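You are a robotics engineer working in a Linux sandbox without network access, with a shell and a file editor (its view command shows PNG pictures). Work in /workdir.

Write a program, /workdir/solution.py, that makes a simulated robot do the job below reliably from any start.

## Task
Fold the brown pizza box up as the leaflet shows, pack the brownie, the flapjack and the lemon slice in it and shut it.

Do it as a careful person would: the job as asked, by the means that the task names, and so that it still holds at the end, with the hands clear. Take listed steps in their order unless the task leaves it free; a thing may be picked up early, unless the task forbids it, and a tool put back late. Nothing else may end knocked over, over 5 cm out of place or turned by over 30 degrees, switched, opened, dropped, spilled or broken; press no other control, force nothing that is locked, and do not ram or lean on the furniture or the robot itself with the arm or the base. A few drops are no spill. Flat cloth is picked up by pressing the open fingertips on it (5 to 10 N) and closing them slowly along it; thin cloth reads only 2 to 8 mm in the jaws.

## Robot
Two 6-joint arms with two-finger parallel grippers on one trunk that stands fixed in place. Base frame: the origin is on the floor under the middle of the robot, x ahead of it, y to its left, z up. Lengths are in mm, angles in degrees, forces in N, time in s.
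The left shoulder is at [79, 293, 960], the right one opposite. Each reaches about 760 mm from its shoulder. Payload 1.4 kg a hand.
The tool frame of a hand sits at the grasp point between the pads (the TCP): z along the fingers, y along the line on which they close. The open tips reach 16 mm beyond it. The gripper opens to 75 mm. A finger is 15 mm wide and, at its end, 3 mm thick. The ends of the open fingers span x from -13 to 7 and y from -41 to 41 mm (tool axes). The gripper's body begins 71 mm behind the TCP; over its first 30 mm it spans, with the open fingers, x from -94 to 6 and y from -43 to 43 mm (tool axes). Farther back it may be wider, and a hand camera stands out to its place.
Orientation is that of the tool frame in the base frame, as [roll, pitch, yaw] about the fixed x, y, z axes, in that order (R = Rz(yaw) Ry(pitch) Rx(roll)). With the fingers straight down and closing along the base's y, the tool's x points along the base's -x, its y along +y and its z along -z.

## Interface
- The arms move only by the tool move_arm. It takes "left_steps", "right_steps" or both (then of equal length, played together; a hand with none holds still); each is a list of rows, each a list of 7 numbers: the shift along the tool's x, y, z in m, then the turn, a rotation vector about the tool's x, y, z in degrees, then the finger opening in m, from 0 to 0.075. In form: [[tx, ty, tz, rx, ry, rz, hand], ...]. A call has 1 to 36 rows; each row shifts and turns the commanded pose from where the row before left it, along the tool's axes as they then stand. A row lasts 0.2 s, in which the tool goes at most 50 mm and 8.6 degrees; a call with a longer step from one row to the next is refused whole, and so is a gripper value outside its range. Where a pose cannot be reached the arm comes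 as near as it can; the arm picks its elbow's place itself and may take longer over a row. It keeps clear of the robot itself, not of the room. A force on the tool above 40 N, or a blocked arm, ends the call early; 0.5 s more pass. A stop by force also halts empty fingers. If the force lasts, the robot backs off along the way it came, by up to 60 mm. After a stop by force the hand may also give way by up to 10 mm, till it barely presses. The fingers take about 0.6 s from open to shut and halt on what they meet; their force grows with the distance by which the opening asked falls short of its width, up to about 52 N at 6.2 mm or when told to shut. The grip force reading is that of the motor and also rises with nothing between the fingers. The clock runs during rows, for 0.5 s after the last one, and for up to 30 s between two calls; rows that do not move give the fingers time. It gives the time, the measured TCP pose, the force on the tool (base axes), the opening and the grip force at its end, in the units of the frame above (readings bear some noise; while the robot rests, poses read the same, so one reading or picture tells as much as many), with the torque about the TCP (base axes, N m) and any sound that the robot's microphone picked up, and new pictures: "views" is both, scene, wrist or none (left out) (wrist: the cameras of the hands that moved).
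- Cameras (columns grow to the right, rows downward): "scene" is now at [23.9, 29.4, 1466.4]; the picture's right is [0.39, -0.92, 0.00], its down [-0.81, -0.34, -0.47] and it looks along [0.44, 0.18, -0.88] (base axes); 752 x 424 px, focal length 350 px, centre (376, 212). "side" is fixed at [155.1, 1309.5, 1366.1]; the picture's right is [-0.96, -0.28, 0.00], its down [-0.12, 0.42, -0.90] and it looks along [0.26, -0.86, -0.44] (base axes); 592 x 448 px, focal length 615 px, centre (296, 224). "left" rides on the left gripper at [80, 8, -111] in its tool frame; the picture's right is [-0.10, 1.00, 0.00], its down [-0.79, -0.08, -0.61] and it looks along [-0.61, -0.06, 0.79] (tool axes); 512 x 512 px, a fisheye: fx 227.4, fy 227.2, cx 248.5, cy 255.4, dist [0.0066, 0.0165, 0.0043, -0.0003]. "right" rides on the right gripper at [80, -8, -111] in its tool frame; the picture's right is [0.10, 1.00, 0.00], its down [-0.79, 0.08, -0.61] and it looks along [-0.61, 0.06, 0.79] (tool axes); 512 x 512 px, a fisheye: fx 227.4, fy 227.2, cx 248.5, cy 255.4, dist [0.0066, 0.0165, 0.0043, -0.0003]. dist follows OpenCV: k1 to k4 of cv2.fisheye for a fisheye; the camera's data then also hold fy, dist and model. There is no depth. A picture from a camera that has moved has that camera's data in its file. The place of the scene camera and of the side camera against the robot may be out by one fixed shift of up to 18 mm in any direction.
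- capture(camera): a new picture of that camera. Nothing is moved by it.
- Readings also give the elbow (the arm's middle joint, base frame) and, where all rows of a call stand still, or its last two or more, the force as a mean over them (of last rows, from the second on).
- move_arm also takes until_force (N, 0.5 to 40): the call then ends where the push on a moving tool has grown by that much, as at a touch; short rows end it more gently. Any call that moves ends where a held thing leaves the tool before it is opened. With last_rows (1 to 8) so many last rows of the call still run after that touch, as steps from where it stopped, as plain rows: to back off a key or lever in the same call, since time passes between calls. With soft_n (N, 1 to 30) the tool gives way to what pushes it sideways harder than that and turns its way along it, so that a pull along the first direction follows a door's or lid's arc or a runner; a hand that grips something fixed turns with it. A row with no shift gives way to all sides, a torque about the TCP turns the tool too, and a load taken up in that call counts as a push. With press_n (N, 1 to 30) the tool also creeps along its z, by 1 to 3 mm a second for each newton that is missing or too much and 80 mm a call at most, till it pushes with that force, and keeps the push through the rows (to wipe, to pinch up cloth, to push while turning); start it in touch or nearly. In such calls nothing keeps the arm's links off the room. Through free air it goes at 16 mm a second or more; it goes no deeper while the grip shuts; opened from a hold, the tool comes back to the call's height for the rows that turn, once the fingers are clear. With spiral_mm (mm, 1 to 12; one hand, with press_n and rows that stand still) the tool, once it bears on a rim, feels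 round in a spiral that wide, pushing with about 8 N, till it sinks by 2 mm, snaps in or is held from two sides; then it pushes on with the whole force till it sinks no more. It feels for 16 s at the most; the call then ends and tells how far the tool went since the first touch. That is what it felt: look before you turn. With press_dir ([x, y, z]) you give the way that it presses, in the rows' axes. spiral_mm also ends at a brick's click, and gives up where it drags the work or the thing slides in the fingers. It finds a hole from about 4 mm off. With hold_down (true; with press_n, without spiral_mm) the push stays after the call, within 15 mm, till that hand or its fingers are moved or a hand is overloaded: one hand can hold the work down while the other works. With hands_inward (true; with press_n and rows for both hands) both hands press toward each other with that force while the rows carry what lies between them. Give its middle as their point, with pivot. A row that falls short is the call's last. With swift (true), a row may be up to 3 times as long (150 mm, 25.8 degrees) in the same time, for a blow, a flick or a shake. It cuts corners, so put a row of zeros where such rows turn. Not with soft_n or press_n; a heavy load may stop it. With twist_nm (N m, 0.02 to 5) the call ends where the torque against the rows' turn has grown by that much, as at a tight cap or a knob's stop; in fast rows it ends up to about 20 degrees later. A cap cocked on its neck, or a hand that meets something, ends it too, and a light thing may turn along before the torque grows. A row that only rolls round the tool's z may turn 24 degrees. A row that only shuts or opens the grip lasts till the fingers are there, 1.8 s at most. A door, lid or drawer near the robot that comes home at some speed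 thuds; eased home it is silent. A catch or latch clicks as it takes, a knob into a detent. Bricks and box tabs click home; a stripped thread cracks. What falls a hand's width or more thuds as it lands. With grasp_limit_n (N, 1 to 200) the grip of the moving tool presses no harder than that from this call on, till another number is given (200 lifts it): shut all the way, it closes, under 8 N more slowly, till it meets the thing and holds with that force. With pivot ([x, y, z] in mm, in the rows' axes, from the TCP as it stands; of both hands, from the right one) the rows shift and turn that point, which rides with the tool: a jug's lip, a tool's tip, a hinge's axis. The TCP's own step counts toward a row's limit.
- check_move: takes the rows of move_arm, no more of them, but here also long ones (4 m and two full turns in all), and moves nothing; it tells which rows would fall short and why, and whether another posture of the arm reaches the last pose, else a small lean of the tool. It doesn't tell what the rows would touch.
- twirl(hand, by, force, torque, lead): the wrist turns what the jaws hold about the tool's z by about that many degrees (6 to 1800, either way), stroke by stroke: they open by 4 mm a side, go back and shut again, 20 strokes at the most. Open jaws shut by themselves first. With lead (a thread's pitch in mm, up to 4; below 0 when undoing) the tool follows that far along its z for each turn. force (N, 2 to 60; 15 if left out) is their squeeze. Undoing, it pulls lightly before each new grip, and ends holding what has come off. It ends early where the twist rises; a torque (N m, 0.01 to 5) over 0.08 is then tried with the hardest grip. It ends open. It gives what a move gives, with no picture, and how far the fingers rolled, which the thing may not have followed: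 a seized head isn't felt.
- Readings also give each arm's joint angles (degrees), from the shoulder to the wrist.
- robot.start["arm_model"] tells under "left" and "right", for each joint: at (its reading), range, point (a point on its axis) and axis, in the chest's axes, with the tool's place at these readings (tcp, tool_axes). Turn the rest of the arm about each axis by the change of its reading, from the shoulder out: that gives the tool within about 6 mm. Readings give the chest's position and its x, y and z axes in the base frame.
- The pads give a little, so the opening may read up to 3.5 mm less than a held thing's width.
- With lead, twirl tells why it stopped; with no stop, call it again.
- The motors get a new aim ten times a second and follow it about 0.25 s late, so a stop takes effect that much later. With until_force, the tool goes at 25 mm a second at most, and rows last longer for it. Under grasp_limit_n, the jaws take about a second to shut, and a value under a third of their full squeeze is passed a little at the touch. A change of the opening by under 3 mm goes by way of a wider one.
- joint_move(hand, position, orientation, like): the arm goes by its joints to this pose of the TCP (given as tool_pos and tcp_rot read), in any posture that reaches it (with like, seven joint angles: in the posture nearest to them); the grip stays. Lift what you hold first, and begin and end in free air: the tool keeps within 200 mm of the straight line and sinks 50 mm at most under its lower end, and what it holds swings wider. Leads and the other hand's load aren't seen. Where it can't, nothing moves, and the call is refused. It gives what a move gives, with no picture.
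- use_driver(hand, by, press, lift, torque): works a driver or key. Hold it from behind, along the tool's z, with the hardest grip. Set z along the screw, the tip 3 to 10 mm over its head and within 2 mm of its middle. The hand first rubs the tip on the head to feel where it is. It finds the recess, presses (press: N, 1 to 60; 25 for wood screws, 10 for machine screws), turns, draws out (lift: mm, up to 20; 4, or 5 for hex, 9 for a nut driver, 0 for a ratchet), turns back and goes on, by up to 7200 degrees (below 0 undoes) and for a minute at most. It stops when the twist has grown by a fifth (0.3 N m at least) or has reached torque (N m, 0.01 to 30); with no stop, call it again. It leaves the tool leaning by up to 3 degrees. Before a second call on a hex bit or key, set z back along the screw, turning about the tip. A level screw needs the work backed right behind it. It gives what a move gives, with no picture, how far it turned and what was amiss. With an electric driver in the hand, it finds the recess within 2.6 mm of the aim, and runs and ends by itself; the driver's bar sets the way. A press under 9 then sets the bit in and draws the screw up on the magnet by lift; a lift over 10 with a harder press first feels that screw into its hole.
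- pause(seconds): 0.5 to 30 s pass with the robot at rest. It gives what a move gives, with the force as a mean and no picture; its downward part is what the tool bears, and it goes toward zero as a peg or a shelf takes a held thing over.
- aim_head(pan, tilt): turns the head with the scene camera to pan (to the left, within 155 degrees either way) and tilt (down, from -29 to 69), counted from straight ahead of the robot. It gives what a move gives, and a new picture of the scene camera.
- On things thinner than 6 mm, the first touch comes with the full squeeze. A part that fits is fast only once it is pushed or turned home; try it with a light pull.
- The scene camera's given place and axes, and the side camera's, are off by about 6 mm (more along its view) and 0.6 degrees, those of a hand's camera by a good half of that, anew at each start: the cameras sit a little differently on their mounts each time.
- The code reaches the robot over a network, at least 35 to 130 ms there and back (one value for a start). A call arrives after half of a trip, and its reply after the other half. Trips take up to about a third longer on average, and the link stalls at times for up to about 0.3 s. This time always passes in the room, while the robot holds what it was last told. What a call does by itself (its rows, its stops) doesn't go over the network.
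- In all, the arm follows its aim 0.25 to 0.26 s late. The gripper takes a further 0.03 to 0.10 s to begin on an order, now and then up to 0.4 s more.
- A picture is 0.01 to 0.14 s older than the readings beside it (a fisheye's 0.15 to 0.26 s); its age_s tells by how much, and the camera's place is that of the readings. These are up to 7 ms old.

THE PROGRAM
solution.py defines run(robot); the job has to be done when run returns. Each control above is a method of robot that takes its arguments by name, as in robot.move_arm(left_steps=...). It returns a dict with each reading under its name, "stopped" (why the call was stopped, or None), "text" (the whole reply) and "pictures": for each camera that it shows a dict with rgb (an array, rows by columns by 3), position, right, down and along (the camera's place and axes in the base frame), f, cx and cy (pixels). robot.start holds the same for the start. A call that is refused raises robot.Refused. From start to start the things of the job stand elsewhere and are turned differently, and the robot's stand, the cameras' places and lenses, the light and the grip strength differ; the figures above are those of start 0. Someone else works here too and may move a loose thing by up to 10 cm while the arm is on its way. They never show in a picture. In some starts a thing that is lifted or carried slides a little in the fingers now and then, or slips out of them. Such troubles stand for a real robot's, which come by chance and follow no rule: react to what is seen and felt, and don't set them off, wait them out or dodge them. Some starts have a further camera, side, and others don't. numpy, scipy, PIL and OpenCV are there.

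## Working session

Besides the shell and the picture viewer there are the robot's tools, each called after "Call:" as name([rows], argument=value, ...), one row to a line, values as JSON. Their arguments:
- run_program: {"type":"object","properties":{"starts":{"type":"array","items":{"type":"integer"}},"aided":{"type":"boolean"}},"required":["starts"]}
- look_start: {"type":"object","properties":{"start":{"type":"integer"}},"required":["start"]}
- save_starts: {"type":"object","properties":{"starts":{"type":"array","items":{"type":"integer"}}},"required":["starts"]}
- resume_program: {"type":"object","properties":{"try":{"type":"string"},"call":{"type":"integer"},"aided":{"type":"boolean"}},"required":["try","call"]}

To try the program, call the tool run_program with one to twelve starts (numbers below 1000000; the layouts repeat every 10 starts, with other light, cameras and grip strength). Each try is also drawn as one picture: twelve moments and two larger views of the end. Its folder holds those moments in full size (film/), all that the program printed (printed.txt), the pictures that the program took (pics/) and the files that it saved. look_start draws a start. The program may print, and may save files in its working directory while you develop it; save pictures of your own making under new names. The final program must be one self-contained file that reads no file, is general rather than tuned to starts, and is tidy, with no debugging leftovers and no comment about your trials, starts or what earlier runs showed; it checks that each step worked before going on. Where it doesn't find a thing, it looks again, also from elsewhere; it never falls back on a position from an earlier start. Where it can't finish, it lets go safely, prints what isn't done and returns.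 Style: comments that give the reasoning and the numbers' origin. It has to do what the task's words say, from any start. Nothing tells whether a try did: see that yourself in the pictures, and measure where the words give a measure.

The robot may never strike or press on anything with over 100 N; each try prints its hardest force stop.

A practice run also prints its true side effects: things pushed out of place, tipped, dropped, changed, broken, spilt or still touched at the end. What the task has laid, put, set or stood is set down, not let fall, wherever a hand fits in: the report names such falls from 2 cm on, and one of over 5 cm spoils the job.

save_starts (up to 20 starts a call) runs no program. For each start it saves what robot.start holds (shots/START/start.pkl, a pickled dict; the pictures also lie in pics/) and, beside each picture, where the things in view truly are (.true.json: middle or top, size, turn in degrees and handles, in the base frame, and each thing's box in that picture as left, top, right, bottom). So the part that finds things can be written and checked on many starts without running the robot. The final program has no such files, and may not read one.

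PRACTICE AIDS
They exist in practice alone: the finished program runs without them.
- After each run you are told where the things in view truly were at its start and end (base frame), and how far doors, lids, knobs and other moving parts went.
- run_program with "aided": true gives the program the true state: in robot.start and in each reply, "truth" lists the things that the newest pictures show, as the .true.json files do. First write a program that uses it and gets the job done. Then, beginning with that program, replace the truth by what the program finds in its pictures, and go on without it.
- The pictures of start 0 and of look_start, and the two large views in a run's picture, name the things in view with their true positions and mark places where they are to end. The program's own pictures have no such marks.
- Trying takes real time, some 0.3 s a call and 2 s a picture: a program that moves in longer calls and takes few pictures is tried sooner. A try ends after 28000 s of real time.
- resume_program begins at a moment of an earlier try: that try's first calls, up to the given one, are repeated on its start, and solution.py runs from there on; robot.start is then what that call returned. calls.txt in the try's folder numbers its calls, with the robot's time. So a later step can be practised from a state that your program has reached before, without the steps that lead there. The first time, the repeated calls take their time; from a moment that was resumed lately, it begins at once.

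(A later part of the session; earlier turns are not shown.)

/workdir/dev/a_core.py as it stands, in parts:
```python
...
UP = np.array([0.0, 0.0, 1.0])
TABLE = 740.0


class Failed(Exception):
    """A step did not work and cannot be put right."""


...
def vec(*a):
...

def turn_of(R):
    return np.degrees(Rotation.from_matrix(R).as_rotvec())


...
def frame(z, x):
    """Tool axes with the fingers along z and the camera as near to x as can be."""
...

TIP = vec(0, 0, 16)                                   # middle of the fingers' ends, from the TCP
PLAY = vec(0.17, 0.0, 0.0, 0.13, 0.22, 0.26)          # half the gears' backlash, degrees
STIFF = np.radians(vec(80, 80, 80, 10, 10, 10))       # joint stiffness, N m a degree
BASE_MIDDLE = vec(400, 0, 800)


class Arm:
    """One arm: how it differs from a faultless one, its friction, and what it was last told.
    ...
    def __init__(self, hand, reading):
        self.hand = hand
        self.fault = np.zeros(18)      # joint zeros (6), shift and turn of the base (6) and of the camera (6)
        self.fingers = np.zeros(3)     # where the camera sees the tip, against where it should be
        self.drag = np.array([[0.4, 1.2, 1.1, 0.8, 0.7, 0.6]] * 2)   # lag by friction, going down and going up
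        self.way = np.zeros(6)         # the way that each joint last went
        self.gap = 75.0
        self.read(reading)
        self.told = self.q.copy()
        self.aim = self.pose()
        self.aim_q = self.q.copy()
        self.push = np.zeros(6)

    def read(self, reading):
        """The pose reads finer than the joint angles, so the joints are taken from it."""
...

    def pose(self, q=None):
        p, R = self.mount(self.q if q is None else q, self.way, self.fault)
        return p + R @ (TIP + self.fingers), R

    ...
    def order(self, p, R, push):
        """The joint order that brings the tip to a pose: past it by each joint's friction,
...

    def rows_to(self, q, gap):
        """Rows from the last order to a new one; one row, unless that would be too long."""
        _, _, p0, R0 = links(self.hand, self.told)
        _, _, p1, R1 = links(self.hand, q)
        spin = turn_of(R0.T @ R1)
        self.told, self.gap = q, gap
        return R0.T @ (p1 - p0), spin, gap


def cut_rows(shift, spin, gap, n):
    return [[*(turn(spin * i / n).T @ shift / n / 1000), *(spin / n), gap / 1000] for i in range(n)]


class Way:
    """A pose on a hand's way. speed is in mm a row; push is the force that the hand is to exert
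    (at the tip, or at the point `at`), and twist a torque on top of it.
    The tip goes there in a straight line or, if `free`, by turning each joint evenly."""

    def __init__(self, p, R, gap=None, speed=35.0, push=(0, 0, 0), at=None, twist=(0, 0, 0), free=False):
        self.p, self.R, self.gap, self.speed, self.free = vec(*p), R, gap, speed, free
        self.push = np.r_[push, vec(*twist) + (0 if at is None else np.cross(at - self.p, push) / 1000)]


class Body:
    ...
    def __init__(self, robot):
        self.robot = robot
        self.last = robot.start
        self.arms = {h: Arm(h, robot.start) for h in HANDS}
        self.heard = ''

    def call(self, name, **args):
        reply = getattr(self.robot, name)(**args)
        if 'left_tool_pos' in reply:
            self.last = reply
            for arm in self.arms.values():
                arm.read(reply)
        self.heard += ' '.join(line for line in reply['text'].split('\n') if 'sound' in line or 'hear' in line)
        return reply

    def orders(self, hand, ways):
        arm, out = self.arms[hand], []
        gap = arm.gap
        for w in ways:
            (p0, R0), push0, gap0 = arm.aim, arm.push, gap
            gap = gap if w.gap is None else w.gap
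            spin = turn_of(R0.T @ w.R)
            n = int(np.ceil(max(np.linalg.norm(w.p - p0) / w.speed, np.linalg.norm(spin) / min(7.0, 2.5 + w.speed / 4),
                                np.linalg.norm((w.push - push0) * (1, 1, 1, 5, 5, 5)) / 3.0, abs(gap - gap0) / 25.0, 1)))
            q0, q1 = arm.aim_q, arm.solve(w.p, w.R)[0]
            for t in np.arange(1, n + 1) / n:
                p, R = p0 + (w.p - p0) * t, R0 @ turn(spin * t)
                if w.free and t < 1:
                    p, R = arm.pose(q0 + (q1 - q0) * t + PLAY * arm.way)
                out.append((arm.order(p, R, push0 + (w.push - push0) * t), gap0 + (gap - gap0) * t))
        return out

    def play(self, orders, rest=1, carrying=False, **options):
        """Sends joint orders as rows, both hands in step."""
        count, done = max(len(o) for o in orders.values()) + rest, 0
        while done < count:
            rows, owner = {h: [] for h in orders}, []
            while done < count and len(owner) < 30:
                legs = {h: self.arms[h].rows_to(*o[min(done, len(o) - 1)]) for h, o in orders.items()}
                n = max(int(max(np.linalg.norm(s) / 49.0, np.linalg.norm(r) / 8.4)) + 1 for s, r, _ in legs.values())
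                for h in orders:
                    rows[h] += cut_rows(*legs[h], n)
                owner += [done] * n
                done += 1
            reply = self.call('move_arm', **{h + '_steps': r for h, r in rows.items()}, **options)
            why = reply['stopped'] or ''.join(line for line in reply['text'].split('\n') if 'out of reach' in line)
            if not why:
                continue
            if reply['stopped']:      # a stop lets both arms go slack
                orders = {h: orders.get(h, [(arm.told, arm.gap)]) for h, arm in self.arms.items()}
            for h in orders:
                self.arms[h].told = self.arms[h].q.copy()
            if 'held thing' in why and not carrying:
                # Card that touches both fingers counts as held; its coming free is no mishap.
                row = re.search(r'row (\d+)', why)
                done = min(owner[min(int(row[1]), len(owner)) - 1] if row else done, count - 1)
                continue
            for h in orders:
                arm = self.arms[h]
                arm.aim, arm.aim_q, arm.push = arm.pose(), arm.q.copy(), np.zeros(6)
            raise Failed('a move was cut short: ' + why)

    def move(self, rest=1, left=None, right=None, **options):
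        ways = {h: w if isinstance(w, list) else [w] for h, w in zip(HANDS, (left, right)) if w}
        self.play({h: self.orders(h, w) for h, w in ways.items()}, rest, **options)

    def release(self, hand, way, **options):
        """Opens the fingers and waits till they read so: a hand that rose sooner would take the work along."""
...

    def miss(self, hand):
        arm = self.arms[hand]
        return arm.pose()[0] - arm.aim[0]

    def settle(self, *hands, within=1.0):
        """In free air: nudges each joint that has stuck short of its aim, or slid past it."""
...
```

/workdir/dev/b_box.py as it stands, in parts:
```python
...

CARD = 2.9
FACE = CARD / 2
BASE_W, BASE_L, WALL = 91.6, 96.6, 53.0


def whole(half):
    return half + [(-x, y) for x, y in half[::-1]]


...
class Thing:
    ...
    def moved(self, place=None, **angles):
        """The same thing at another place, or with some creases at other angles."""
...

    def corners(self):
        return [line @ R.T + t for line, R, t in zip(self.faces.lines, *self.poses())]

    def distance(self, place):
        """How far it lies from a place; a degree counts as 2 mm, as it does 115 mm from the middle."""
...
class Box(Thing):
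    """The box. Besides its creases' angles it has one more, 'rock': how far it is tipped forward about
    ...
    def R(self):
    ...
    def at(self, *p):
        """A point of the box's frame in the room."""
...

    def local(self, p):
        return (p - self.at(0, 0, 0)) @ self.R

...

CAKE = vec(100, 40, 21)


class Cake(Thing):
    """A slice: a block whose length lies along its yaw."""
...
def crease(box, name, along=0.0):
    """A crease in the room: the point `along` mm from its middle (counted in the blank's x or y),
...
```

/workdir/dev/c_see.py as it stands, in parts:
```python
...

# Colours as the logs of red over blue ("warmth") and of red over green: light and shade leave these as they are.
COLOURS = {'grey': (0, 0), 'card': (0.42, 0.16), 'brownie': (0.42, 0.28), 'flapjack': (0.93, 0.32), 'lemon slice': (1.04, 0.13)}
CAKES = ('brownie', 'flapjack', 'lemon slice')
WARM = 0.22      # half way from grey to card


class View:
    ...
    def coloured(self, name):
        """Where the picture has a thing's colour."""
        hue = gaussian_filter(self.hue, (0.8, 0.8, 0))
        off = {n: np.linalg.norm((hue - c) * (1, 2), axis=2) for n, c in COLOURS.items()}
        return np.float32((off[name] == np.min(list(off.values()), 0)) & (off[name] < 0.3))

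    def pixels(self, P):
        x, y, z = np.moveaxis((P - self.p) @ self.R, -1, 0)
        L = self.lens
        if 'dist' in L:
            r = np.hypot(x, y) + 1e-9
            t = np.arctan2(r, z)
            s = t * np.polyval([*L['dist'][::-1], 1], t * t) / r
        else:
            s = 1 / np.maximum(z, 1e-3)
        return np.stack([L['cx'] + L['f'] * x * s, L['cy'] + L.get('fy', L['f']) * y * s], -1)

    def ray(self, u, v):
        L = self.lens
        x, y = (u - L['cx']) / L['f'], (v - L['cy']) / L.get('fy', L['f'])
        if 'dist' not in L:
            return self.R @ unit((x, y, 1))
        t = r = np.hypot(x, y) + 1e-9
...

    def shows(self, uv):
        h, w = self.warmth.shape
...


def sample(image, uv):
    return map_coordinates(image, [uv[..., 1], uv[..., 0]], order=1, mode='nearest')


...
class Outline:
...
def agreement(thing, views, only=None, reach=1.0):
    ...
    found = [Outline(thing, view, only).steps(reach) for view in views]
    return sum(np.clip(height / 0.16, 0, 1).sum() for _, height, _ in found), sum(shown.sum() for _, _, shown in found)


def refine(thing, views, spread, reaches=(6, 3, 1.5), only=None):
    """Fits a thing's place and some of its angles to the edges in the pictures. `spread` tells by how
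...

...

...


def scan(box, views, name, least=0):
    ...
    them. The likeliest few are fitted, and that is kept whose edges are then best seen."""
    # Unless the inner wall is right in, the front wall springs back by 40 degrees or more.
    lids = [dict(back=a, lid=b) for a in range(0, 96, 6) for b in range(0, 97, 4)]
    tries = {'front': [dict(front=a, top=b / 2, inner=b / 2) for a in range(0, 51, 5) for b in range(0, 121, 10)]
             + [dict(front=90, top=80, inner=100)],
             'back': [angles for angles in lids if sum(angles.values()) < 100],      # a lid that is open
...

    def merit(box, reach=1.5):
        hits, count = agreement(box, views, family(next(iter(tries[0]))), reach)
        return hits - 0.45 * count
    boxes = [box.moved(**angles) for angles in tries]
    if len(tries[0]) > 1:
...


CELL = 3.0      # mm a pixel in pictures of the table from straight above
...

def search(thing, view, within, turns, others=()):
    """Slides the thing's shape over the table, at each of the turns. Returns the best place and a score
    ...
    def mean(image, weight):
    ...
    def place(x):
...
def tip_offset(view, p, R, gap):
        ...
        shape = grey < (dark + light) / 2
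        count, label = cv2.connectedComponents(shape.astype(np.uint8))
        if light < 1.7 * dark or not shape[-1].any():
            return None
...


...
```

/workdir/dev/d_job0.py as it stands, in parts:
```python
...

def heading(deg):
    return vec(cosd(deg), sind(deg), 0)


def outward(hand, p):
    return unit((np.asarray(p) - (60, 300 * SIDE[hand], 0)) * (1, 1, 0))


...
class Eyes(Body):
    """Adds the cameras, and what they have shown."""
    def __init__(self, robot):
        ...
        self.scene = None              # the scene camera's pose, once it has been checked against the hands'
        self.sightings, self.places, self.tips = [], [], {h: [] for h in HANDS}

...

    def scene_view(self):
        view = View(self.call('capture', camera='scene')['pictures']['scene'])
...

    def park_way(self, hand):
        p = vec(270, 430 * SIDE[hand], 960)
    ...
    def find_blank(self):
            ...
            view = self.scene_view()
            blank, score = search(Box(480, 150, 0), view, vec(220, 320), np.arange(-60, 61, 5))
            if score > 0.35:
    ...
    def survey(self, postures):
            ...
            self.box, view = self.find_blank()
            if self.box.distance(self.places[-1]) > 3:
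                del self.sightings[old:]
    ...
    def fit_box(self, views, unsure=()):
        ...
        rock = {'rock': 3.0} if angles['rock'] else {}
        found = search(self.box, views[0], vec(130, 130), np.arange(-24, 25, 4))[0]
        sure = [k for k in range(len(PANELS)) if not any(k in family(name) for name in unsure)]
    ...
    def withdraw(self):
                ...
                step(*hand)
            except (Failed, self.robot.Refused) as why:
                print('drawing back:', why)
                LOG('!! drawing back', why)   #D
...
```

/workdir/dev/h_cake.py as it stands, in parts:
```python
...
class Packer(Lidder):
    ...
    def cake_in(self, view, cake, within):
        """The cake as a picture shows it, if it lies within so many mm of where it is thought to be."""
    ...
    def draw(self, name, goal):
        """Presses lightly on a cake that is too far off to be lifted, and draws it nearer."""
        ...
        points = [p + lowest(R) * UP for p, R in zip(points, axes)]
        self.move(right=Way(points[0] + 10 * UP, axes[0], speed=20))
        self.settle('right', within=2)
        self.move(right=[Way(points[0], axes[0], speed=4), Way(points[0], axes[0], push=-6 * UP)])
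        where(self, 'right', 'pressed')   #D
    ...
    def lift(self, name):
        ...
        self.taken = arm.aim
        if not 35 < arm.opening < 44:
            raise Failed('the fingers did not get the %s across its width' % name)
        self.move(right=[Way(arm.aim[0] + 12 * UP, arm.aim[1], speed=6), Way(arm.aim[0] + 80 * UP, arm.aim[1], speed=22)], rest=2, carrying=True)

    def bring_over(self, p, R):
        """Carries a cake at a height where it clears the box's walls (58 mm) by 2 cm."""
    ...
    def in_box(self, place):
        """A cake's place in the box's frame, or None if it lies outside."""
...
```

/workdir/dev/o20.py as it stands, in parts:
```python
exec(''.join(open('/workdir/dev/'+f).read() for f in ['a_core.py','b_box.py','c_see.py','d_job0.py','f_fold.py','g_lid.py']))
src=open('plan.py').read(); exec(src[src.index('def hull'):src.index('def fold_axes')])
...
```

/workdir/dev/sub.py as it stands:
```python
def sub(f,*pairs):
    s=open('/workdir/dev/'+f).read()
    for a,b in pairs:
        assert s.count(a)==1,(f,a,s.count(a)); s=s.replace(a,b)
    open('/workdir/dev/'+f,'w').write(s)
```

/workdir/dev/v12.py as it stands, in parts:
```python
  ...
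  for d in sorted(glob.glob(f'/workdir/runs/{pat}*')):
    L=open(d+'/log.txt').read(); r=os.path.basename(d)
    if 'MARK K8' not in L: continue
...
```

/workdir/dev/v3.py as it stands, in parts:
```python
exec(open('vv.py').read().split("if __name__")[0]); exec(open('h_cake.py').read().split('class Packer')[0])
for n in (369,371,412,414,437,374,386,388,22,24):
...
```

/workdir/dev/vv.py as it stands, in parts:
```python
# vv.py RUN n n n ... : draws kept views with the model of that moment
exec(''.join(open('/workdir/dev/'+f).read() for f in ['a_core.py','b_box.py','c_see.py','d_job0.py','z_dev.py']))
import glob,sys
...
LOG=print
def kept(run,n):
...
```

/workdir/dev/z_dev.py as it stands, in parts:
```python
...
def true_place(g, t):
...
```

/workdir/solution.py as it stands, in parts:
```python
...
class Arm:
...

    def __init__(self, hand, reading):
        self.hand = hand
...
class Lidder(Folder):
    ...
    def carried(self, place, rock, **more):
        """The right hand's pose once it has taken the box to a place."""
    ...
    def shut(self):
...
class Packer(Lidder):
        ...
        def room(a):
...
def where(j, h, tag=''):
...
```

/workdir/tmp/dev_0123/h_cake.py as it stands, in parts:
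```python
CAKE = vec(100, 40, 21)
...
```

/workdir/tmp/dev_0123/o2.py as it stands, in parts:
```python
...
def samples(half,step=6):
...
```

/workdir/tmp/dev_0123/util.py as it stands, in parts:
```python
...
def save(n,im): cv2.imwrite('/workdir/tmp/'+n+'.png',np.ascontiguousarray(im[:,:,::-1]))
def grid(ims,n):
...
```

```bash
cd /workdir/dev; cat > /tmp/ed2.py <<'EOF'
from sub import sub
sub('d_job0.py', ("if self.box.distance(self.places[-1]) > 3:", "if self.box.distance(self.places[-1]) > 9:      # 4 pixels of the scene camera"))
sub('c_see.py',
("""CAKES = (""", """CRUMB = (0.28, 0.21)      # the brownie's underside, which shows if it has turned over in a fall
CAKES = ("""),
("""        return np.float32((off[name]""", """        off['brownie'] = np.minimum(off['brownie'], np.linalg.norm((hue - CRUMB) * (1, 2), axis=2) + (self.blue > -1.1))
        return np.float32((off[name]"""))
sub('h_cake.py',
("""        self.move(right=Way(points[0] + 10 * UP, axes[0], speed=20))
        self.settle('right', within=2)
        self.move(right=[Way(points[0], axes[0], speed=4)""", """        self.move(right=Way(points[0] + 26 * UP, axes[0], speed=20))      # above a cake that stands on its side
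        self.settle('right', within=2)
        self.move(right=[Way(points[0], axes[0], speed=4)"""),
("""        if not 35 < arm.opening < 44:
            raise Failed('the fingers did not get""", """        if abs(arm.opening - CAKE[2]) < 4:
            self.lay_flat()
            raise Failed('the %s stood on its side' % name)
        if not 35 < arm.opening < 44:
            raise Failed('the fingers did not get"""),
("""    def bring_over(self""", """    def lay_flat(self):
        \"\"\"Tips over the cake between the fingers by a push near its top, toward the middle of the box if it
        lies in there, or else away from the box. The jaws open wide enough for it to go down between them.\"\"\"
        (p, R), self.taken = self.taken, None
        across = R[:, 1] * np.sign(R[:, 1] @ (p - self.box.at(0, 0, 0))) * (-1 if self.in_box(p) else 1)
        self.release('right', Way(p, R, 64), grasp_limit_n=200)
        self.move(right=[Way(p + 22 * UP, R, speed=8), Way(p + 22 * UP + 45 * across, R, speed=4)])

    def bring_over(self"""))
EOF
PYTHONPATH=.:$PYTHONPATH python3 /tmp/ed2.py
cat > /tmp/tc.py <<'EOF'
exec(open('/workdir/dev/vv.py').read().split("if __name__")[0])
exec(''.join(open('/workdir/dev/'+f).read() for f in ['f_fold.py','g_lid.py','h_cake.py']))
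import os
from multiprocessing import Pool
def one(a):
    run,n=a
    global LOG
    v,b,c,t,g=kept(run,n)
    if 'brownie' not in t or g is None or t['brownie']['centre'][2]>761: return
    sc=[]; LOG=lambda *a: sc.append(a[-1])
    j=object.__new__(Packer); j.box=b
    p=true_place(g,t['brownie']); inside=t['brownie']['centre'][2]==753
    if 'dist' in v.lens and np.linalg.norm(v.p[:2]-p[:2])>260: return
    s=j.cake_in(v,Cake('brownie',p[0]+20,p[1]-20,0,TABLE+CARD*inside),(110,110))
    e=None if s is None else s.place-p
    return run[4:],n,'hand' if 'dist' in v.lens else 'scene',t['brownie']['tilt'],inside,sc[0],None if e is None else vec(e[0],e[1],(e[2]+90)%180-90)
jobs=[]
for run,lo,hi in (('081_start89',20,50),('081_start76',340,400),('081_start86',365,400),('081_start82',360,440),('081_start75',84,90)):
    jobs+=[(run,n) for n in sorted(int(f[-7:-4]) for f in glob.glob(f'/workdir/runs/{run}/view_*.pkl')) if lo<=n<=hi]
with Pool(8) as P:
    for r in P.map(one,jobs):
        if r: print(*r)
EOF
PYTHONPATH=.:$PYTHONPATH python3 /tmp/tc.py
```

```text
start89 22 scene 0 False 0.82 [-1.29  0.27 -0.84]
start89 24 hand 0 False 0.85 [-1.14  1.89 -0.62]
start89 27 hand 0 False 0.71 [-0.75  3.32 -0.57]
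start89 39 scene 180 False 0.77 [-1.75 -0.02  0.2 ]
start89 41 hand 180 False 0.89 [ 0.08 -1.57 -0.2 ]
start89 43 hand 180 False 0.86 [-1.67 -0.43  0.12]
start89 45 hand 180 False 0.86 [-0.63 -1.32 -0.28]
start89 49 scene 180 False 0.77 [-1.76 -0.09  0.1 ]
start76 345 hand 180 False 0.77 [-0.91 -1.11  0.42]
start76 348 scene 180 False 0.84 [ 0.66 -0.42  0.97]
start76 350 hand 180 False 0.82 [ 0.01 -2.63 -0.  ]
start76 352 hand 180 False 0.56 [ 1.89 -1.82  0.2 ]
start76 355 hand 180 False 0.78 [-0.84 -1.07  0.41]
start76 358 scene 180 False 0.82 [ 0.68 -0.46  1.1 ]
start76 360 hand 180 False 0.82 [-0.25 -2.59 -0.03]
start76 362 hand 180 False 0.55 [ 1.93 -1.11  0.23]
start76 365 hand 180 False 0.77 [-1.09 -0.66  0.53]
start76 368 scene 180 False 0.84 [ 0.67 -0.47  1.06]
start76 370 hand 180 False 0.83 [-0.88 -2.98 -0.37]
start76 372 hand 180 False 0.83 [ 0.52 -0.28  0.61]
start76 374 hand 180 False 0.78 [ 2.04 -1.54 -0.01]
start76 377 hand 180 False 0.80 [-0.52 -0.92  0.4 ]
start76 380 scene 180 False 0.82 [ 0.66 -0.42  0.93]
start76 382 hand 180 False 0.82 [-0.08 -2.9  -0.02]
start76 384 hand 180 False 0.54 [ 1.65 -2.19  0.38]
start76 389 hand 180 False 0.49 None
start86 372 hand 90 False 0.27 None
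start86 375 scene 90 False 0.16 None
start86 377 hand 90 False 0.31 None
start86 379 hand 90 False 0.24 None
start86 381 hand 90 False 0.27 None
start86 384 hand 90 False 0.25 None
start86 387 scene 90 False 0.16 None
start86 389 hand 90 False 0.34 None
start86 391 hand 90 False 0.28 None
start86 393 hand 90 False 0.29 None
start82 360 hand 0 False 0.67 [ 1.95 -0.49 -0.31]
start82 373 hand 0 True 0.78 [ 4.   -8.61  3.78]
start82 376 hand 0 True 0.62 [ 6.   -4.    2.47]
start82 383 hand 0 True 0.72 [ 0.97 -2.31  0.35]
start82 386 hand 0 True 0.76 [-0.65  1.27  1.18]
start82 392 hand 0 True 0.69 [ 1.28 -2.14  0.5 ]
start82 395 hand 0 True 0.74 [0.   2.   2.47]
start82 399 hand 0 True 0.67 [3.   5.   2.47]
start82 416 hand 0 True 0.82 [-5.94 -4.48 -1.03]
start82 428 hand 0 True 0.81 [-5.71 -2.81 -3.19]
start82 431 scene 0 True 0.66 [-0.48  0.74 -0.01]
start75 86 scene 0 False 0.78 [-0.78 -1.07 -1.32]
start75 88 hand 0 False 0.79 [-5.56 -1.61 -0.5 ]
```

```bash
cd /workdir/dev; cat > /tmp/tc2.py <<'EOF'
exec(open('/workdir/dev/vv.py').read().split("if __name__")[0])
exec(''.join(open('/workdir/dev/'+f).read() for f in ['f_fold.py','g_lid.py','h_cake.py']))
import os,re
from multiprocessing import Pool
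def one(a):
    run,n=a
    v,b,c,t,g=kept(run,n); out=[]
    for name in CAKES:
        if name not in t or t[name]['centre'][2]>761: continue
        inside=t[name]['centre'][2]==753
        if inside: s,sc=search(Cake(name,500,-40,0),v,vec(230,300),np.arange(-90,90,10),[b])
        else: s,sc=search(Cake(name,*b.place,TABLE+CARD),v,vec(76,76),np.arange(-90,90,10))
        out.append((name,'table' if inside else 'box',round(float(sc),2),run[9:],n))
    return out
jobs=[]
for d in glob.glob('/workdir/runs/08[01]_*'):
    L=open(d+'/log.txt').read()
    jobs+=[(d.split('/')[-1],int(n)) for n in re.findall(r'V (\d+) look',L[L.find('MARK K8'):] if 'MARK K8' in L else '')][:4]
with Pool(os.cpu_count()) as P: R=sum(P.map(one,jobs),[])
for name in CAKES:
    for w in ('box','table'):
        r=sorted([x[2:] for x in R if x[:2]==(name,w)])[::-1]; print(name,w,len(r),r[:5])
for n in (372,377,379,381,389):
    v,b,c,t,g=kept('081_start86',n); p=true_place(g,t['brownie'])
    for walls in ([b],[]):
        s,sc=search(Cake('brownie',500,-40,0),v,vec(230,300),np.arange(-90,90,10),walls)
        s=refine(s,[v],{'place':(10,10,10)},(4,2,1.5)); print(n,len(walls),round(sc,2),b.local(vec(*s.place[:2],TABLE))[:2],s.place[2],'true',b.local(vec(*p[:2],TABLE))[:2],p[2])
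EOF
time PYTHONPATH=.:$PYTHONPATH python3 /tmp/tc2.py
```

```text
brownie box 53 [(0.18, '64', 356), (0.16, '83', 436), (0.16, '83', 424), (0.15, '84', 387), (0.15, '64', 384)]
brownie table 30 [(0.48, '67', 420), (0.44, '77', 443), (0.43, '80', 417), (0.39, '67', 432), (0.38, '80', 391)]
flapjack box 50 [(0.03, '77', 418), (0.02, '77', 390), (0.02, '75', 513), (0.02, '75', 494), (0.02, '67', 432)]
flapjack table 34 [(0.12, '91', 386), (0.12, '90', 424), (0.12, '85', 427), (0.12, '85', 415), (0.12, '85', 387)]
lemon slice box 72 [(0.01, '74', 401), (0.01, '68', 432), (0.0, '91', 386), (0.0, '91', 363), (0.0, '91', 347)]
lemon slice table 12 [(0.12, '85', 427), (0.12, '85', 415), (0.12, '83', 424), (0.12, '77', 443), (0.12, '77', 418)]
372 1 0.29 [  -8.5  -101.79] 22.8299183929184 true [ -15.67 -107.06] 22.385995804792124
372 0 0.43 [  -8.51 -101.79] 22.830990577720883 true [ -15.67 -107.06] 22.385995804792124
377 1 0.29 [-16.61 -97.91] 22.625985349307502 true [ -15.52 -106.22] 22.385995804792124
377 0 0.65 [-16.61 -97.91] 22.625985349307502 true [ -15.52 -106.22] 22.385995804792124
379 1 0.25 [-17.42 -96.2 ] 23.264480973513585 true [ -15.52 -106.22] 22.385995804792124
379 0 0.81 [-17.42 -96.2 ] 23.264480973513585 true [ -15.52 -106.22] 22.385995804792124
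381 1 0.28 [  -3.63 -102.7 ] 22.609633963885127 true [ -15.52 -106.22] 22.385995804792124
381 0 0.42 [  -3.64 -102.7 ] 22.60862942421289 true [ -15.52 -106.22] 22.385995804792124
389 1 0.3 [-15.43 -98.29] 22.854158920710244 true [ -15.82 -106.49] 22.385995804792124
389 0 0.66 [-16.14 -98.25] 22.64084350679052 true [ -15.82 -106.49] 22.385995804792124
real	0m37.029s
user	1m4.609s
sys	0m3.047s
```

```bash
cd /workdir/dev; cat > /tmp/tc3.py <<'EOF'
exec(open('/workdir/dev/vv.py').read().split("if __name__")[0])
exec(''.join(open('/workdir/dev/'+f).read() for f in ['f_fold.py','g_lid.py','h_cake.py']))
ims=[]
for run,n in (('080_start67',420),('081_start77',443),('081_start80',417)):
    v,b,c,t,g=kept(run,n)
    for CRUMB in ((9,9),(0.28,0.21)):
        s,sc=search(Cake('brownie',500,-40,0),v,vec(230,300),np.arange(-90,90,10),[b]); print(run,CRUMB,round(sc,2),s.place)
    v.rgb=v.rgb.copy(); v.rgb[v.coloured('brownie')>0]*=(1,2,1)
    ims.append(draw(v,[s]))
save('a',grid(ims,3))
EOF
PYTHONPATH=.:$PYTHONPATH python3 /tmp/tc3.py
```

```text
080_start67 (9, 9) 0.48 [735. 212.  30.]
080_start67 (0.28, 0.21) 0.48 [735. 212.  30.]
081_start77 (9, 9) 0.44 [735. 191.  30.]
081_start77 (0.28, 0.21) 0.44 [735. 191.  30.]
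081_start80 (9, 9) 0.43 [735. 185.  30.]
081_start80 (0.28, 0.21) 0.43 [735. 185.  30.]
```

View /workdir/tmp/a.png

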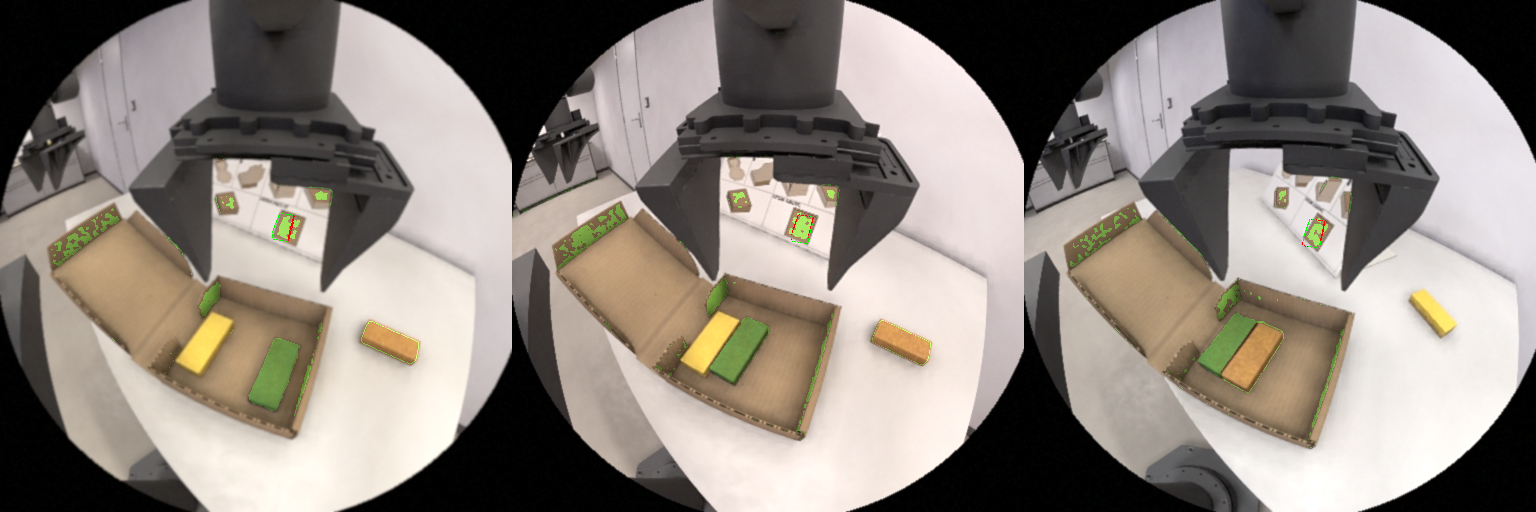

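```bash
cd /workdir; ./mkfinal; cat > /tmp/lint.py <<'EOF'
import ast,re,collections
src=open('/workdir/solution.py').read(); T=ast.parse(src)
nod=[]
def walk(n,pre=''):
    for c in n.body:
        if isinstance(c,(ast.FunctionDef,ast.ClassDef)):
            if not ast.get_docstring(c) and c.name!='__init__': nod.append(c.name)
            if isinstance(c,ast.ClassDef): walk(c)
walk(T); print('no doc:',' '.join(nod))
words=collections.Counter(re.findall(r'[A-Za-z_]\w*',src))
for n in ast.walk(T):
    if isinstance(n,(ast.FunctionDef,ast.ClassDef)) and words[n.name]<2 and n.name!='run': print('unused def',n.name)
    if isinstance(n,ast.FunctionDef):
        loads={x.id for x in ast.walk(n) if isinstance(x,ast.Name) and isinstance(x.ctx,ast.Load)}
        st={x.id for x in ast.walk(n) if isinstance(x,ast.Name) and isinstance(x.ctx,ast.Store)}|{a.arg for a in n.args.args}
        u=st-loads-{'_','self'}
        if u: print('unused in',n.name,u)
        for a,d in zip(n.args.args[::-1],n.args.defaults[::-1]):
            if not re.search(r'\b%s=' % a.arg, re.sub(r'def %s\(.*' % n.name,'',src)): print('  never by name',n.name,a.arg,end=';')
    if isinstance(n,ast.Attribute) and isinstance(n.ctx,ast.Store) and words[n.attr]<2: print('unused attr',n.attr)
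for n in T.body:
    if isinstance(n,ast.Assign):
        for x in ast.walk(n.targets[0]):
            if isinstance(x,ast.Name) and words[x.id]<2: print('unused const',x.id)
L=src.split('\n'); print(); print('lines',len(L),{k:sum(len(l)>k for l in L) for k in (120,130,140,150)})
EOF
python3 /tmp/lint.py; awk 'length>130{print NR": "$0}' solution.py | sed 's/: */: /'
```

```text
2021 solution.py
159:        q = q + self.way * (PLAY + np.where(self.way > 0, self.drag[1], self.drag[0]))
580:        score = (blue[:, 8:-4] - blue[:, 4:-8]) * (inner > WARM) * np.where(self.clear[:, None], inner - outer > 0.15, outer > WARM)
no doc: vec unit turn_of cosd sind pose cut_rows call orders move miss whole corners R local poses poses pixels ray shows sample heading outward scene_view park_way park way Folder slide bring unpin back_off raise_side fold_sides push_ear fold_ears clicks curl rolled put_down grip_wall fold_front Lidder take_wall leave_wall put_down slope raise_back fold_wing fold_flap fold_lid_edges stop_way tuck shut cake_grip footprint Packer lift set_down let_go shift pack_one pack run
  never by name crease along;  never by name refine reaches;  never by name scan least;  never by name shadow grow;  never by name search others;unused in tip_offset {'count'}
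  never by name fold_axes flip;  never by name patch width;  never by name patch length;  never by name pose q;  never by name __init__ at;  never by name __init__ floor;  never by name fit_box unsure;  never by name insist tries;  never by name way under;  never by name lift_edge shove;  never by name push_ear until;  never by name graspable spare;  never by name graspable room;
lines 2022 {120: 72, 130: 37, 140: 12, 150: 1}
580: score = (blue[:, 8:-4] - blue[:, 4:-8]) * (inner > WARM) * np.where(self.clear[:, None], inner - outer > 0.15, outer > WARM)
669: size = 12 * CELL + max(np.linalg.norm(P[:, :2] - thing.place[:2], axis=1).max() + 1.5 * (P[:, 2].max() - TABLE) for P in thing.corners())
677: solid *= 1 - cv2.morphologyEx(sum(view.coloured(n) for n in ('card', *CAKES) if n != thing.name), cv2.MORPH_OPEN, np.ones((5, 5)))
689: score = mean(solid, np.where(mask, inside < 13, -1.0 * (outside < 13))) * np.minimum(1.4 * mean(own, 1.0 * (inside > 9)), 1)
771: fit = least_squares(misfit, np.r_[arms['left'].fault, arms['right'].fault, np.ravel(places)], loss='soft_l1', f_scale=2, ftol=1e-4)
928: box = refine(box, views, {'place': (5, 5, 3), **rock, **dict.fromkeys(loose, 3.0), **dict.fromkeys(unsure, 5.0)}, (4, 2, 1.5))
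1056: near = (-40, -170) if self.box.angles['front'] + self.curl() < 15 else (-25, -55)      # on the front flap while it lies flat
1063: come[hand] = [Way(points[0] + 8 * UP, axes[0], speed=20), Way(points[0], axes[0], speed=4), Way(points[0], axes[0], push=-press * UP)]
1139: self.move(**{hand: [way(0, -5, off=10, z=10, speed=15), way(0, -5, off=8, down=1, speed=5), way(0, -5, down=1, speed=6),
1169: + [way(t, -5, np.interp(t, (100, 124), (14, 10)), fold=4.6 * min((t - first) / 55, 1)) for t in np.linspace(first, 124, 9)]})
1173: self.move(**{hand: [way(t, -5, 8, fold=(t - 80) / 20) for t in (135, 115, 95)] + [way(80, -5, 5, off=8), way(80, -2, off=8, z=50)]},
1200: R = hand_axes(hand, C, self.least_lean(hand, [C + 50 * turn(A * t) @ O + 40 * UP for t in (-30, 30, 90, 145)], roll), 0, roll)
1208: return Way(C + r * d - (max(n @ c for c in corners) + FACE) * n - (d @ corners[0]) * d + z * UP, R, 30, push=force * n, **more)
1212: self.move(**{hand: [way(first, speed=15)] + [way(t, np.clip((t - first - 12) / 8, 0, 1.8)) for t in np.linspace(first + 10, until, 19)]})
1223: self.move(**{hand: [Way(p - 35 * inward + 40 * UP, R, 0, free=True), Way(p - 35 * inward, R, speed=15), Way(p, R, speed=8),
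1232: return [(s, roll) for s, roll in zip('+-', rolls) if self.box.angles[end + s] < 75 or self.box.angles['side' + s] < 80]
1279: self.move(right=[way(state, speed=8, push=min(state[0] / 25, 3) * box.R[:, 1]) for state in np.linspace(first, (90, -10), 16)[1:]])
1294: self.scoop('right', flap, Flap(box.moved(front=0, top=0), 'inner', 51.1, -12, 1), (50, 9, 55), box.angles['front'] + self.curl() > 15)
1301: self.move(right=[flap.way(t, -5, 22, inward=np.interp(t, (40, 60, 80), (2.5, 2, 0)), fold=2.0) for t in np.linspace(first, last, 7)])
1317: return Way(lead - gap / 2 * inward, fold_axes(self.box, 'front', tilt, 1, np.interp(t, (60, 150), (-15, -7.5))), gap, 6, push)
1501: p, P = box.moved(back=back, lid=lid).point('lid', 0, 149.5 + reach, -FACE - np.interp(slope, (10, 50, 85), (19, 9, 2)) - off)
1523: self.move(left=[way(back + (50 - back) * k, lid + (8 - lid) * min(4 * k, 1), flap + 10 - (flap + 20) * min(4 * k, 1), rock * (1 - k),
1527: self.move(left=[way(t, 8, fold=1.7, twist=-0.2) for t in np.linspace(50, 90, 13)[1:]] + [way(90, 18, fold=2.2, twist=-0.2, speed=10)])
1619: # The lid's crease gives a sixth of what the wall's does. Beyond a slope of 112 degrees the flap would meet the right hand.
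1650: self.move(left=[Way(p + 30 * UP, R), Way(fence + 30 * Y + 70 * UP, F), Way(fence + 20 * Y, F), Way(fence, F, speed=6, push=-Y)])
1652: steps = [(63, t) for t in np.linspace(flap, 118, 7)[1:]] + [(63, 118), (67, 118), (71, 116), (75, 113), (78, 110), (80, 108)]
1681: self.insist('shutting the lid', lambda: self.slope() > 172 and self.box.sure > 0.75, step, lambda: self.look_at_lid('lid'), 3)
1711: return max((q @ edges[:, :2].T + edges[:, 2]).min(0).max() for edges, q in ((ConvexHull(a).equations, b), (ConvexHull(b).equations, a)))
1741: return clear and joints > room and all(apart(patch(place, 44, span), patch(cake.place)) > spare for n, cake in self.cakes.items() if n != name)
1803: return Way(*cake_grip(place, self.grasp_yaw(*place)[0], z + was.floor - TABLE), 56 if self.in_box(place) else 64, **more)
1824: self.move(right=[Way(arm.aim[0] + 12 * UP, arm.aim[1], speed=6), Way(arm.aim[0] + 80 * UP, arm.aim[1], speed=22)], rest=2, carrying=True)
1876: and not (drawn and any(apart(way, patch(other)) < min(4, apart(way[4:], patch(other)) - 2) for other in others))
1893: names = sorted((n for n, c in self.cakes.items() if apart(patch(c.place), keep_out) < 6), key=lambda n: self.cakes[n].place[0])
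1937: self.move(right=[way(y - 34, 38, gap=0), way(y - 34, 9, speed=12), way(slot - 24, 9, speed=5), way(slot - 42, 9), way(slot - 42, 38)])
1948: self.cakes[n].place = vec(*self.box.at(*before.local(vec(x, y, TABLE)))[:2], yaw + self.box.place[2] - before.place[2])
1983: self.insist('packing the ' + name, lambda: placed() and not short() and not self.in_the_way(name), step, lambda: self.look_for(name), 9)
1991: self.insist('bringing the box to the cakes', lambda: self.box.distance(PACK_PLACE) < 30, step, lambda: self.look(hand='right'))
```

```bash
cd /workdir; rm -rf dev_bak_081; cp -r dev dev_bak_081; cp solution.py /tmp/before_polish.py; cd dev; cat > doc.py <<'EOF'
import re, textwrap
def doc(file, *pairs):
    """puts a docstring under the one line that begins with each head (replacing one that is there)"""
    L = open(file).read().split('\n')
    for head, text in pairs:
        ks = [k for k, l in enumerate(L) if l.strip().startswith(head)]
        assert len(ks) == 1, (head, len(ks))
        k = ks[0]; pad = ' ' * (len(L[k]) - len(L[k].lstrip()) + 4)
        if L[k + 1].strip().startswith('"""'):
            e = next(j for j in range(k + 1, len(L)) if L[j].rstrip().endswith('"""') and (j > k + 1 or L[j].count('"""') == 2))
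            del L[k + 1:e + 1]
        body = '\n\n'.join(textwrap.fill(p, 118, initial_indent=pad, subsequent_indent=pad)
                           for p in ('"""' + ' '.join(text.split(' ')) + '"""').split('\n'))
        L[k + 1:k + 1] = body.split('\n') + ([''] if head.startswith('class') and L[k + 1].strip().startswith('def') else [])
    open(file, 'w').write('\n'.join(L))
EOF
cat > /tmp/ed3.py <<'EOF'
from sub import sub
from doc import doc
s = open('a_core.py').read()
open('a_core.py', 'w').write('''"""Folds the flat pizza box as its leaflet shows, packs the three cakes in it and shuts it.

The order is the leaflet's: sides up, ears in, front wall up and rolled over till its tabs click, back wall and
lid up, the lid's wings and flap in; then the cakes go in and the lid is shut. Three things shape the program.

The arms are soft and read some degrees wrong. So each hand first looks at the flat blank, whose shape is known,
from several postures, which gives that arm's faults (Eyes.survey). A force is made by ordering the joints past
a pose by as much as they give under it (Arm.order).

The card springs back. A crease is elastic for about 11 degrees, then yields at about 245 N mm, and comes back
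by about 55 degrees when it is let go. A flap that is to stand square is therefore bent to about 150 degrees and
held there for 8 to 10 s. The force on a flap is that moment over the fingers' distance from the crease.

Things may slip or be moved. After each step a model of the box with all its creases is fitted to a new picture,
and the step is done again until the picture shows that it has worked (Eyes.insist).

Lengths are in mm, angles in degrees, forces in N. The box is light, so it is slid to where each fold can be
reached. Those places (x, y, yaw), and the hands' leans there, follow from the arms' geometry: they leave the
joints room to their limits, and the hands room to each other.
"""
''' + s)
sub('a_core.py',
("TABLE = 740.0\n", "TABLE = 740.0      # the height of the table's top\n"),
('"""A step did not work and cannot be put right."""', '"""A step did not work. The hands draw back, and a look decides what is done next."""'),
("""TIP = vec(0, 0, 16)                                   # middle of the fingers' ends, from the TCP
PLAY = vec(0.17, 0.0, 0.0, 0.13, 0.22, 0.26)          # half the gears' backlash, degrees
STIFF = np.radians(vec(80, 80, 80, 10, 10, 10))       # joint stiffness, N m a degree
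BASE_MIDDLE = vec(400, 0, 800)
""", """TIP = vec(0, 0, 16)                                # middle of the fingers' ends, from the TCP
PLAY = vec(0.17, 0.0, 0.0, 0.13, 0.22, 0.26)       # half the gears' backlash, as the hand cameras measure it
STIFF = np.radians(vec(80, 80, 80, 10, 10, 10))    # N m a degree, from the joints' lag under a known force
BASE_MIDDLE = vec(400, 0, 800)                     # a base's tilt is counted about the middle of the work
"""),
("""        self.drag = np.array([[0.4, 1.2, 1.1, 0.8, 0.7, 0.6]] * 2)   # lag by friction, going down and going up
""", """        self.drag = np.array([[0.4, 1.2, 1.1, 0.8, 0.7, 0.6]] * 2)   # lag by friction, down and up; see learn_drag
"""),
("""        self.told = self.q.copy()
        self.aim = self.pose()
        self.aim_q = self.q.copy()
        self.push = np.zeros(6)
""", """        self.told = self.q.copy()      # the last joint order
        self.aim = self.pose()         # the pose that it was meant to bring about,
        self.aim_q = self.q.copy()     # that pose's joint angles,
        self.push = np.zeros(6)        # and the force and torque that the tip was to exert there
"""),
("""push=(0, 0, 0), at=None, twist=(0, 0, 0), free=False):""", """push=(0, 0, 0), twist=(0, 0, 0), free=False):"""),
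("np.r_[push, vec(*twist) + (0 if at is None else np.cross(at - self.p, push) / 1000)]", "np.r_[push, twist]"),
("""        self.heard = ''
""", """        self.heard = ''      # all that the microphone has picked up
        self.mishaps = Failed, robot.Refused, ValueError      # the last is what a fit makes of a useless picture
"""),
("""                n = max(int(max(np.linalg.norm(s) / 49.0""", """                # A row may be 50 mm and 8.6 degrees long, and a call has 36 rows at most.
                n = max(int(max(np.linalg.norm(s) / 49.0"""),
("""            n = int(np.ceil(max(np.linalg.norm(w.p - p0) / w.speed""", """            # Besides its way, a row may bring up to 7 degrees, 3 N and 25 mm of opening, which the soft arm follows.
            n = int(np.ceil(max(np.linalg.norm(w.p - p0) / w.speed"""),
)
doc('a_core.py',
('def turn_of(', 'Rotation vector, in degrees, of a rotation matrix.'),
('def pose(', 'True pose of the tip, now or at the given joint readings.'),
('def rows_to(', "Takes a new joint order. Returns the tool's shift and turn from the last one, and the opening."),
('def cut_rows(', "A shift and a turn as n equal rows. Each row counts in the axes that the one before has left."),
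('class Way', "A pose on a hand's way, with the fingers' opening if that is to change. speed is in mm a row; push is the force that the tip is to exert, and twist the torque (N m). The tip goes there in a straight line or, if `free`, by turning each joint evenly."),
('def call(', "Calls one of the robot's controls, and takes in its readings and sounds."),
('def orders(', 'Cuts ways into joint orders, one a row, each with its opening.'),
('def play(', "Sends joint orders as rows, both hands in step, and `rest` more rows that stand still. A stop is a failure; so is a thing that leaves the fingers, if it is being carried."),
('def move(', 'Moves one hand or both along a way, or a list of ways.'),
('def miss(', 'How far the tip lies from where it should be.'),
)
sub('b_box.py',
("""CARD = 2.9
FACE = CARD / 2
BASE_W, BASE_L, WALL = 91.6, 96.6, 53.0
""", """# The blank's sizes, here and in make_panels, are measured from the box's parts and from pictures of it lying flat.
CARD = 2.9                                  # the card's thickness
FACE = CARD / 2                             # from its middle, which the model follows, to a face
BASE_W, BASE_L, WALL = 91.6, 96.6, 53.0     # half the floor's width and length, and the walls' height
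"""),
("CAKE = vec(100, 40, 21)\n", "CAKE = vec(100, 40, 21)      # length, width and height, the same for all three\n"))
doc('b_box.py',
('def whole(', 'An outline from its right half.'),
('def corners(', "Each face's corners in the room."),
('def local(', "A point of the room in the box's frame."))
sub('c_see.py',
("""light and shade leave these as they are.
""", """light and shade leave these as they are.
# They are the medians over each thing's top in the cameras' pictures.
"""),
("""WARM = 0.22      # half way from grey to card
""", """WARM = 0.22      # half way from grey to card
"""),
("""        off['brownie'] = np.minimum(""", """        # CRUMB counts only where it is dark: card that blurs into the table has much the same hue.
        off['brownie'] = np.minimum("""),
("""        score = (blue[:, 8:-4] - blue[:, 4:-8]) * (inner > WARM) * np.where(self.clear[:, None], inner - outer > 0.15, outer > WARM)
""", """        fitting = (inner > WARM) & np.where(self.clear[:, None], inner - outer > 0.15, outer > WARM)
        score = (blue[:, 8:-4] - blue[:, 4:-8]) * fitting
        # Among clear steps the nearer is preferred; a parabola then places it between the samples.
"""),
("""    size = 12 * CELL + max(np.linalg.norm(P[:, :2] - thing.place[:2], axis=1).max() + 1.5 * (P[:, 2].max() - TABLE) for P in thing.corners())
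""", """    size = 12 * CELL + max(np.linalg.norm(P[:, :2] - thing.place[:2], axis=1).max() + 1.5 * (P[:, 2].max() - TABLE)
                           for P in thing.corners())
"""),
("""        solid *= 1 - cv2.morphologyEx(sum(view.coloured(n) for n in ('card', *CAKES) if n != thing.name), cv2.MORPH_OPEN, np.ones((5, 5)))
""", """        ground = sum(view.coloured(n) for n in ('card', *CAKES) if n != thing.name)
        solid *= 1 - cv2.morphologyEx(ground, cv2.MORPH_OPEN, np.ones((5, 5)))
"""),
("""        score = mean(solid, np.where(mask, inside < 13, -1.0 * (outside < 13))) * np.minimum(1.4 * mean(own, 1.0 * (inside > 9)), 1)
""", """        rim = np.where(mask, inside < 13, -1.0 * (outside < 13))
        score = mean(solid, rim) * np.minimum(1.4 * mean(own, 1.0 * (inside > 9)), 1)
"""),
("""    fit = least_squares(misfit, np.r_[arms['left'].fault, arms['right'].fault, np.ravel(places)], loss='soft_l1', f_scale=2, ftol=1e-4)
""", """    start = np.r_[arms['left'].fault, arms['right'].fault, np.ravel(places)]
    fit = least_squares(misfit, start, loss='soft_l1', f_scale=2, ftol=1e-4)
"""),
("        count, label = cv2.connectedComponents(shape.astype(np.uint8))\n", "        label = cv2.connectedComponents(shape.astype(np.uint8))[1]\n"),
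("""    # Unless the inner wall is right in, the front wall springs back by 40 degrees or more.
    lids = [dict(back=a, lid=b) for a in range(0, 96, 6) for b in range(0, 97, 4)]
""", """    lids = [dict(back=a, lid=b) for a in range(0, 96, 6) for b in range(0, 97, 4)]
    # Unless the inner wall is right in, the front wall springs back by 40 degrees or more.
"""),
("""        return hits - 0.45 * count
""", """        return hits - 0.45 * count      # a point without an edge costs nearly as much as one with an edge gains
"""),
("""    return sum(np.clip(height / 0.16""", """    # A step of 0.16 in the log of blue stands well above the pictures' grain, and counts in full.
    return sum(np.clip(height / 0.16"""),
)
doc('c_see.py',
('def pixels(', "Where points of the room lie in the picture, through a pinhole or a fisheye."),
('def ray(', "The direction in the room that a pixel looks in."),
('def shows(', "Whether pixels lie inside the picture; a fisheye's is round."),
('def sample(', "An image's values between its pixels."),
('def search(', "Slides the thing's shape over the table, `within` so many mm in x and y and at each of the turns; what the `others` hide is left out. Returns the best place and a score of 1 at most: how much of a 12 mm rim inside its outline is dark or brown, and outside it is not, times the share of its middle that has its colour."),
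('def refine(', "Fits a thing's place and some of its angles to the edges in the pictures. `spread` tells by how much each of them may be off: 'place' (x, y, yaw), or a crease. Each round looks for edges within fewer pixels (`reaches`); `only` limits it to some of the faces."),
)
sub('d_job0.py',
("""        self.sightings, self.places, self.tips""", """        self.edge = self.end = None    # the x of the table's near edge and the y of its right end
        self.sightings, self.places, self.tips"""),
("""            blank, score = search(Box(480, 150, 0)""", """            # The search covers all of the table that the arms reach: x from 260 to 700, y from -170 to 470.
            blank, score = search(Box(480, 150, 0)"""),
("""            box = refine(box, views, {'place': (5, 5, 3), **rock, **dict.fromkeys(loose, 3.0), **dict.fromkeys(unsure, 5.0)}, (4, 2, 1.5))
""", """            spread = {'place': (5, 5, 3), **rock, **dict.fromkeys(loose, 3.0), **dict.fromkeys(unsure, 5.0)}
            box = refine(box, views, spread, (4, 2, 1.5))
"""),
("""        found = search(self.box, views[0]""", """        # Someone may have moved it by 10 cm, so it is looked for that far round.
        found = search(self.box, views[0]"""),
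("except (Failed, self.robot.Refused) as why:\n                print('drawing", "except self.mishaps as why:\n                print('drawing"),
("except (Failed, self.robot.Refused) as why:\n            print('%s", "except self.mishaps as why:\n            print('%s"),
)
doc('d_job0.py',
('def heading(', 'The level direction so many degrees to the left of straight ahead.'),
('def outward(', "The level direction from a hand's shoulder to p."),
('def scene_view(', "A picture from the head's camera, placed as the survey has found it."),
('def park_way(', "Beside the shoulder, out of the other arm's way and out of the scene camera's view of the work."),
)
EOF
PYTHONPATH=.:$PYTHONPATH python3 /tmp/ed3.py; grep -n ' at=' *.py | grep -v '^[otvw][0-9]' | head -3
```

```text
(no output)
```

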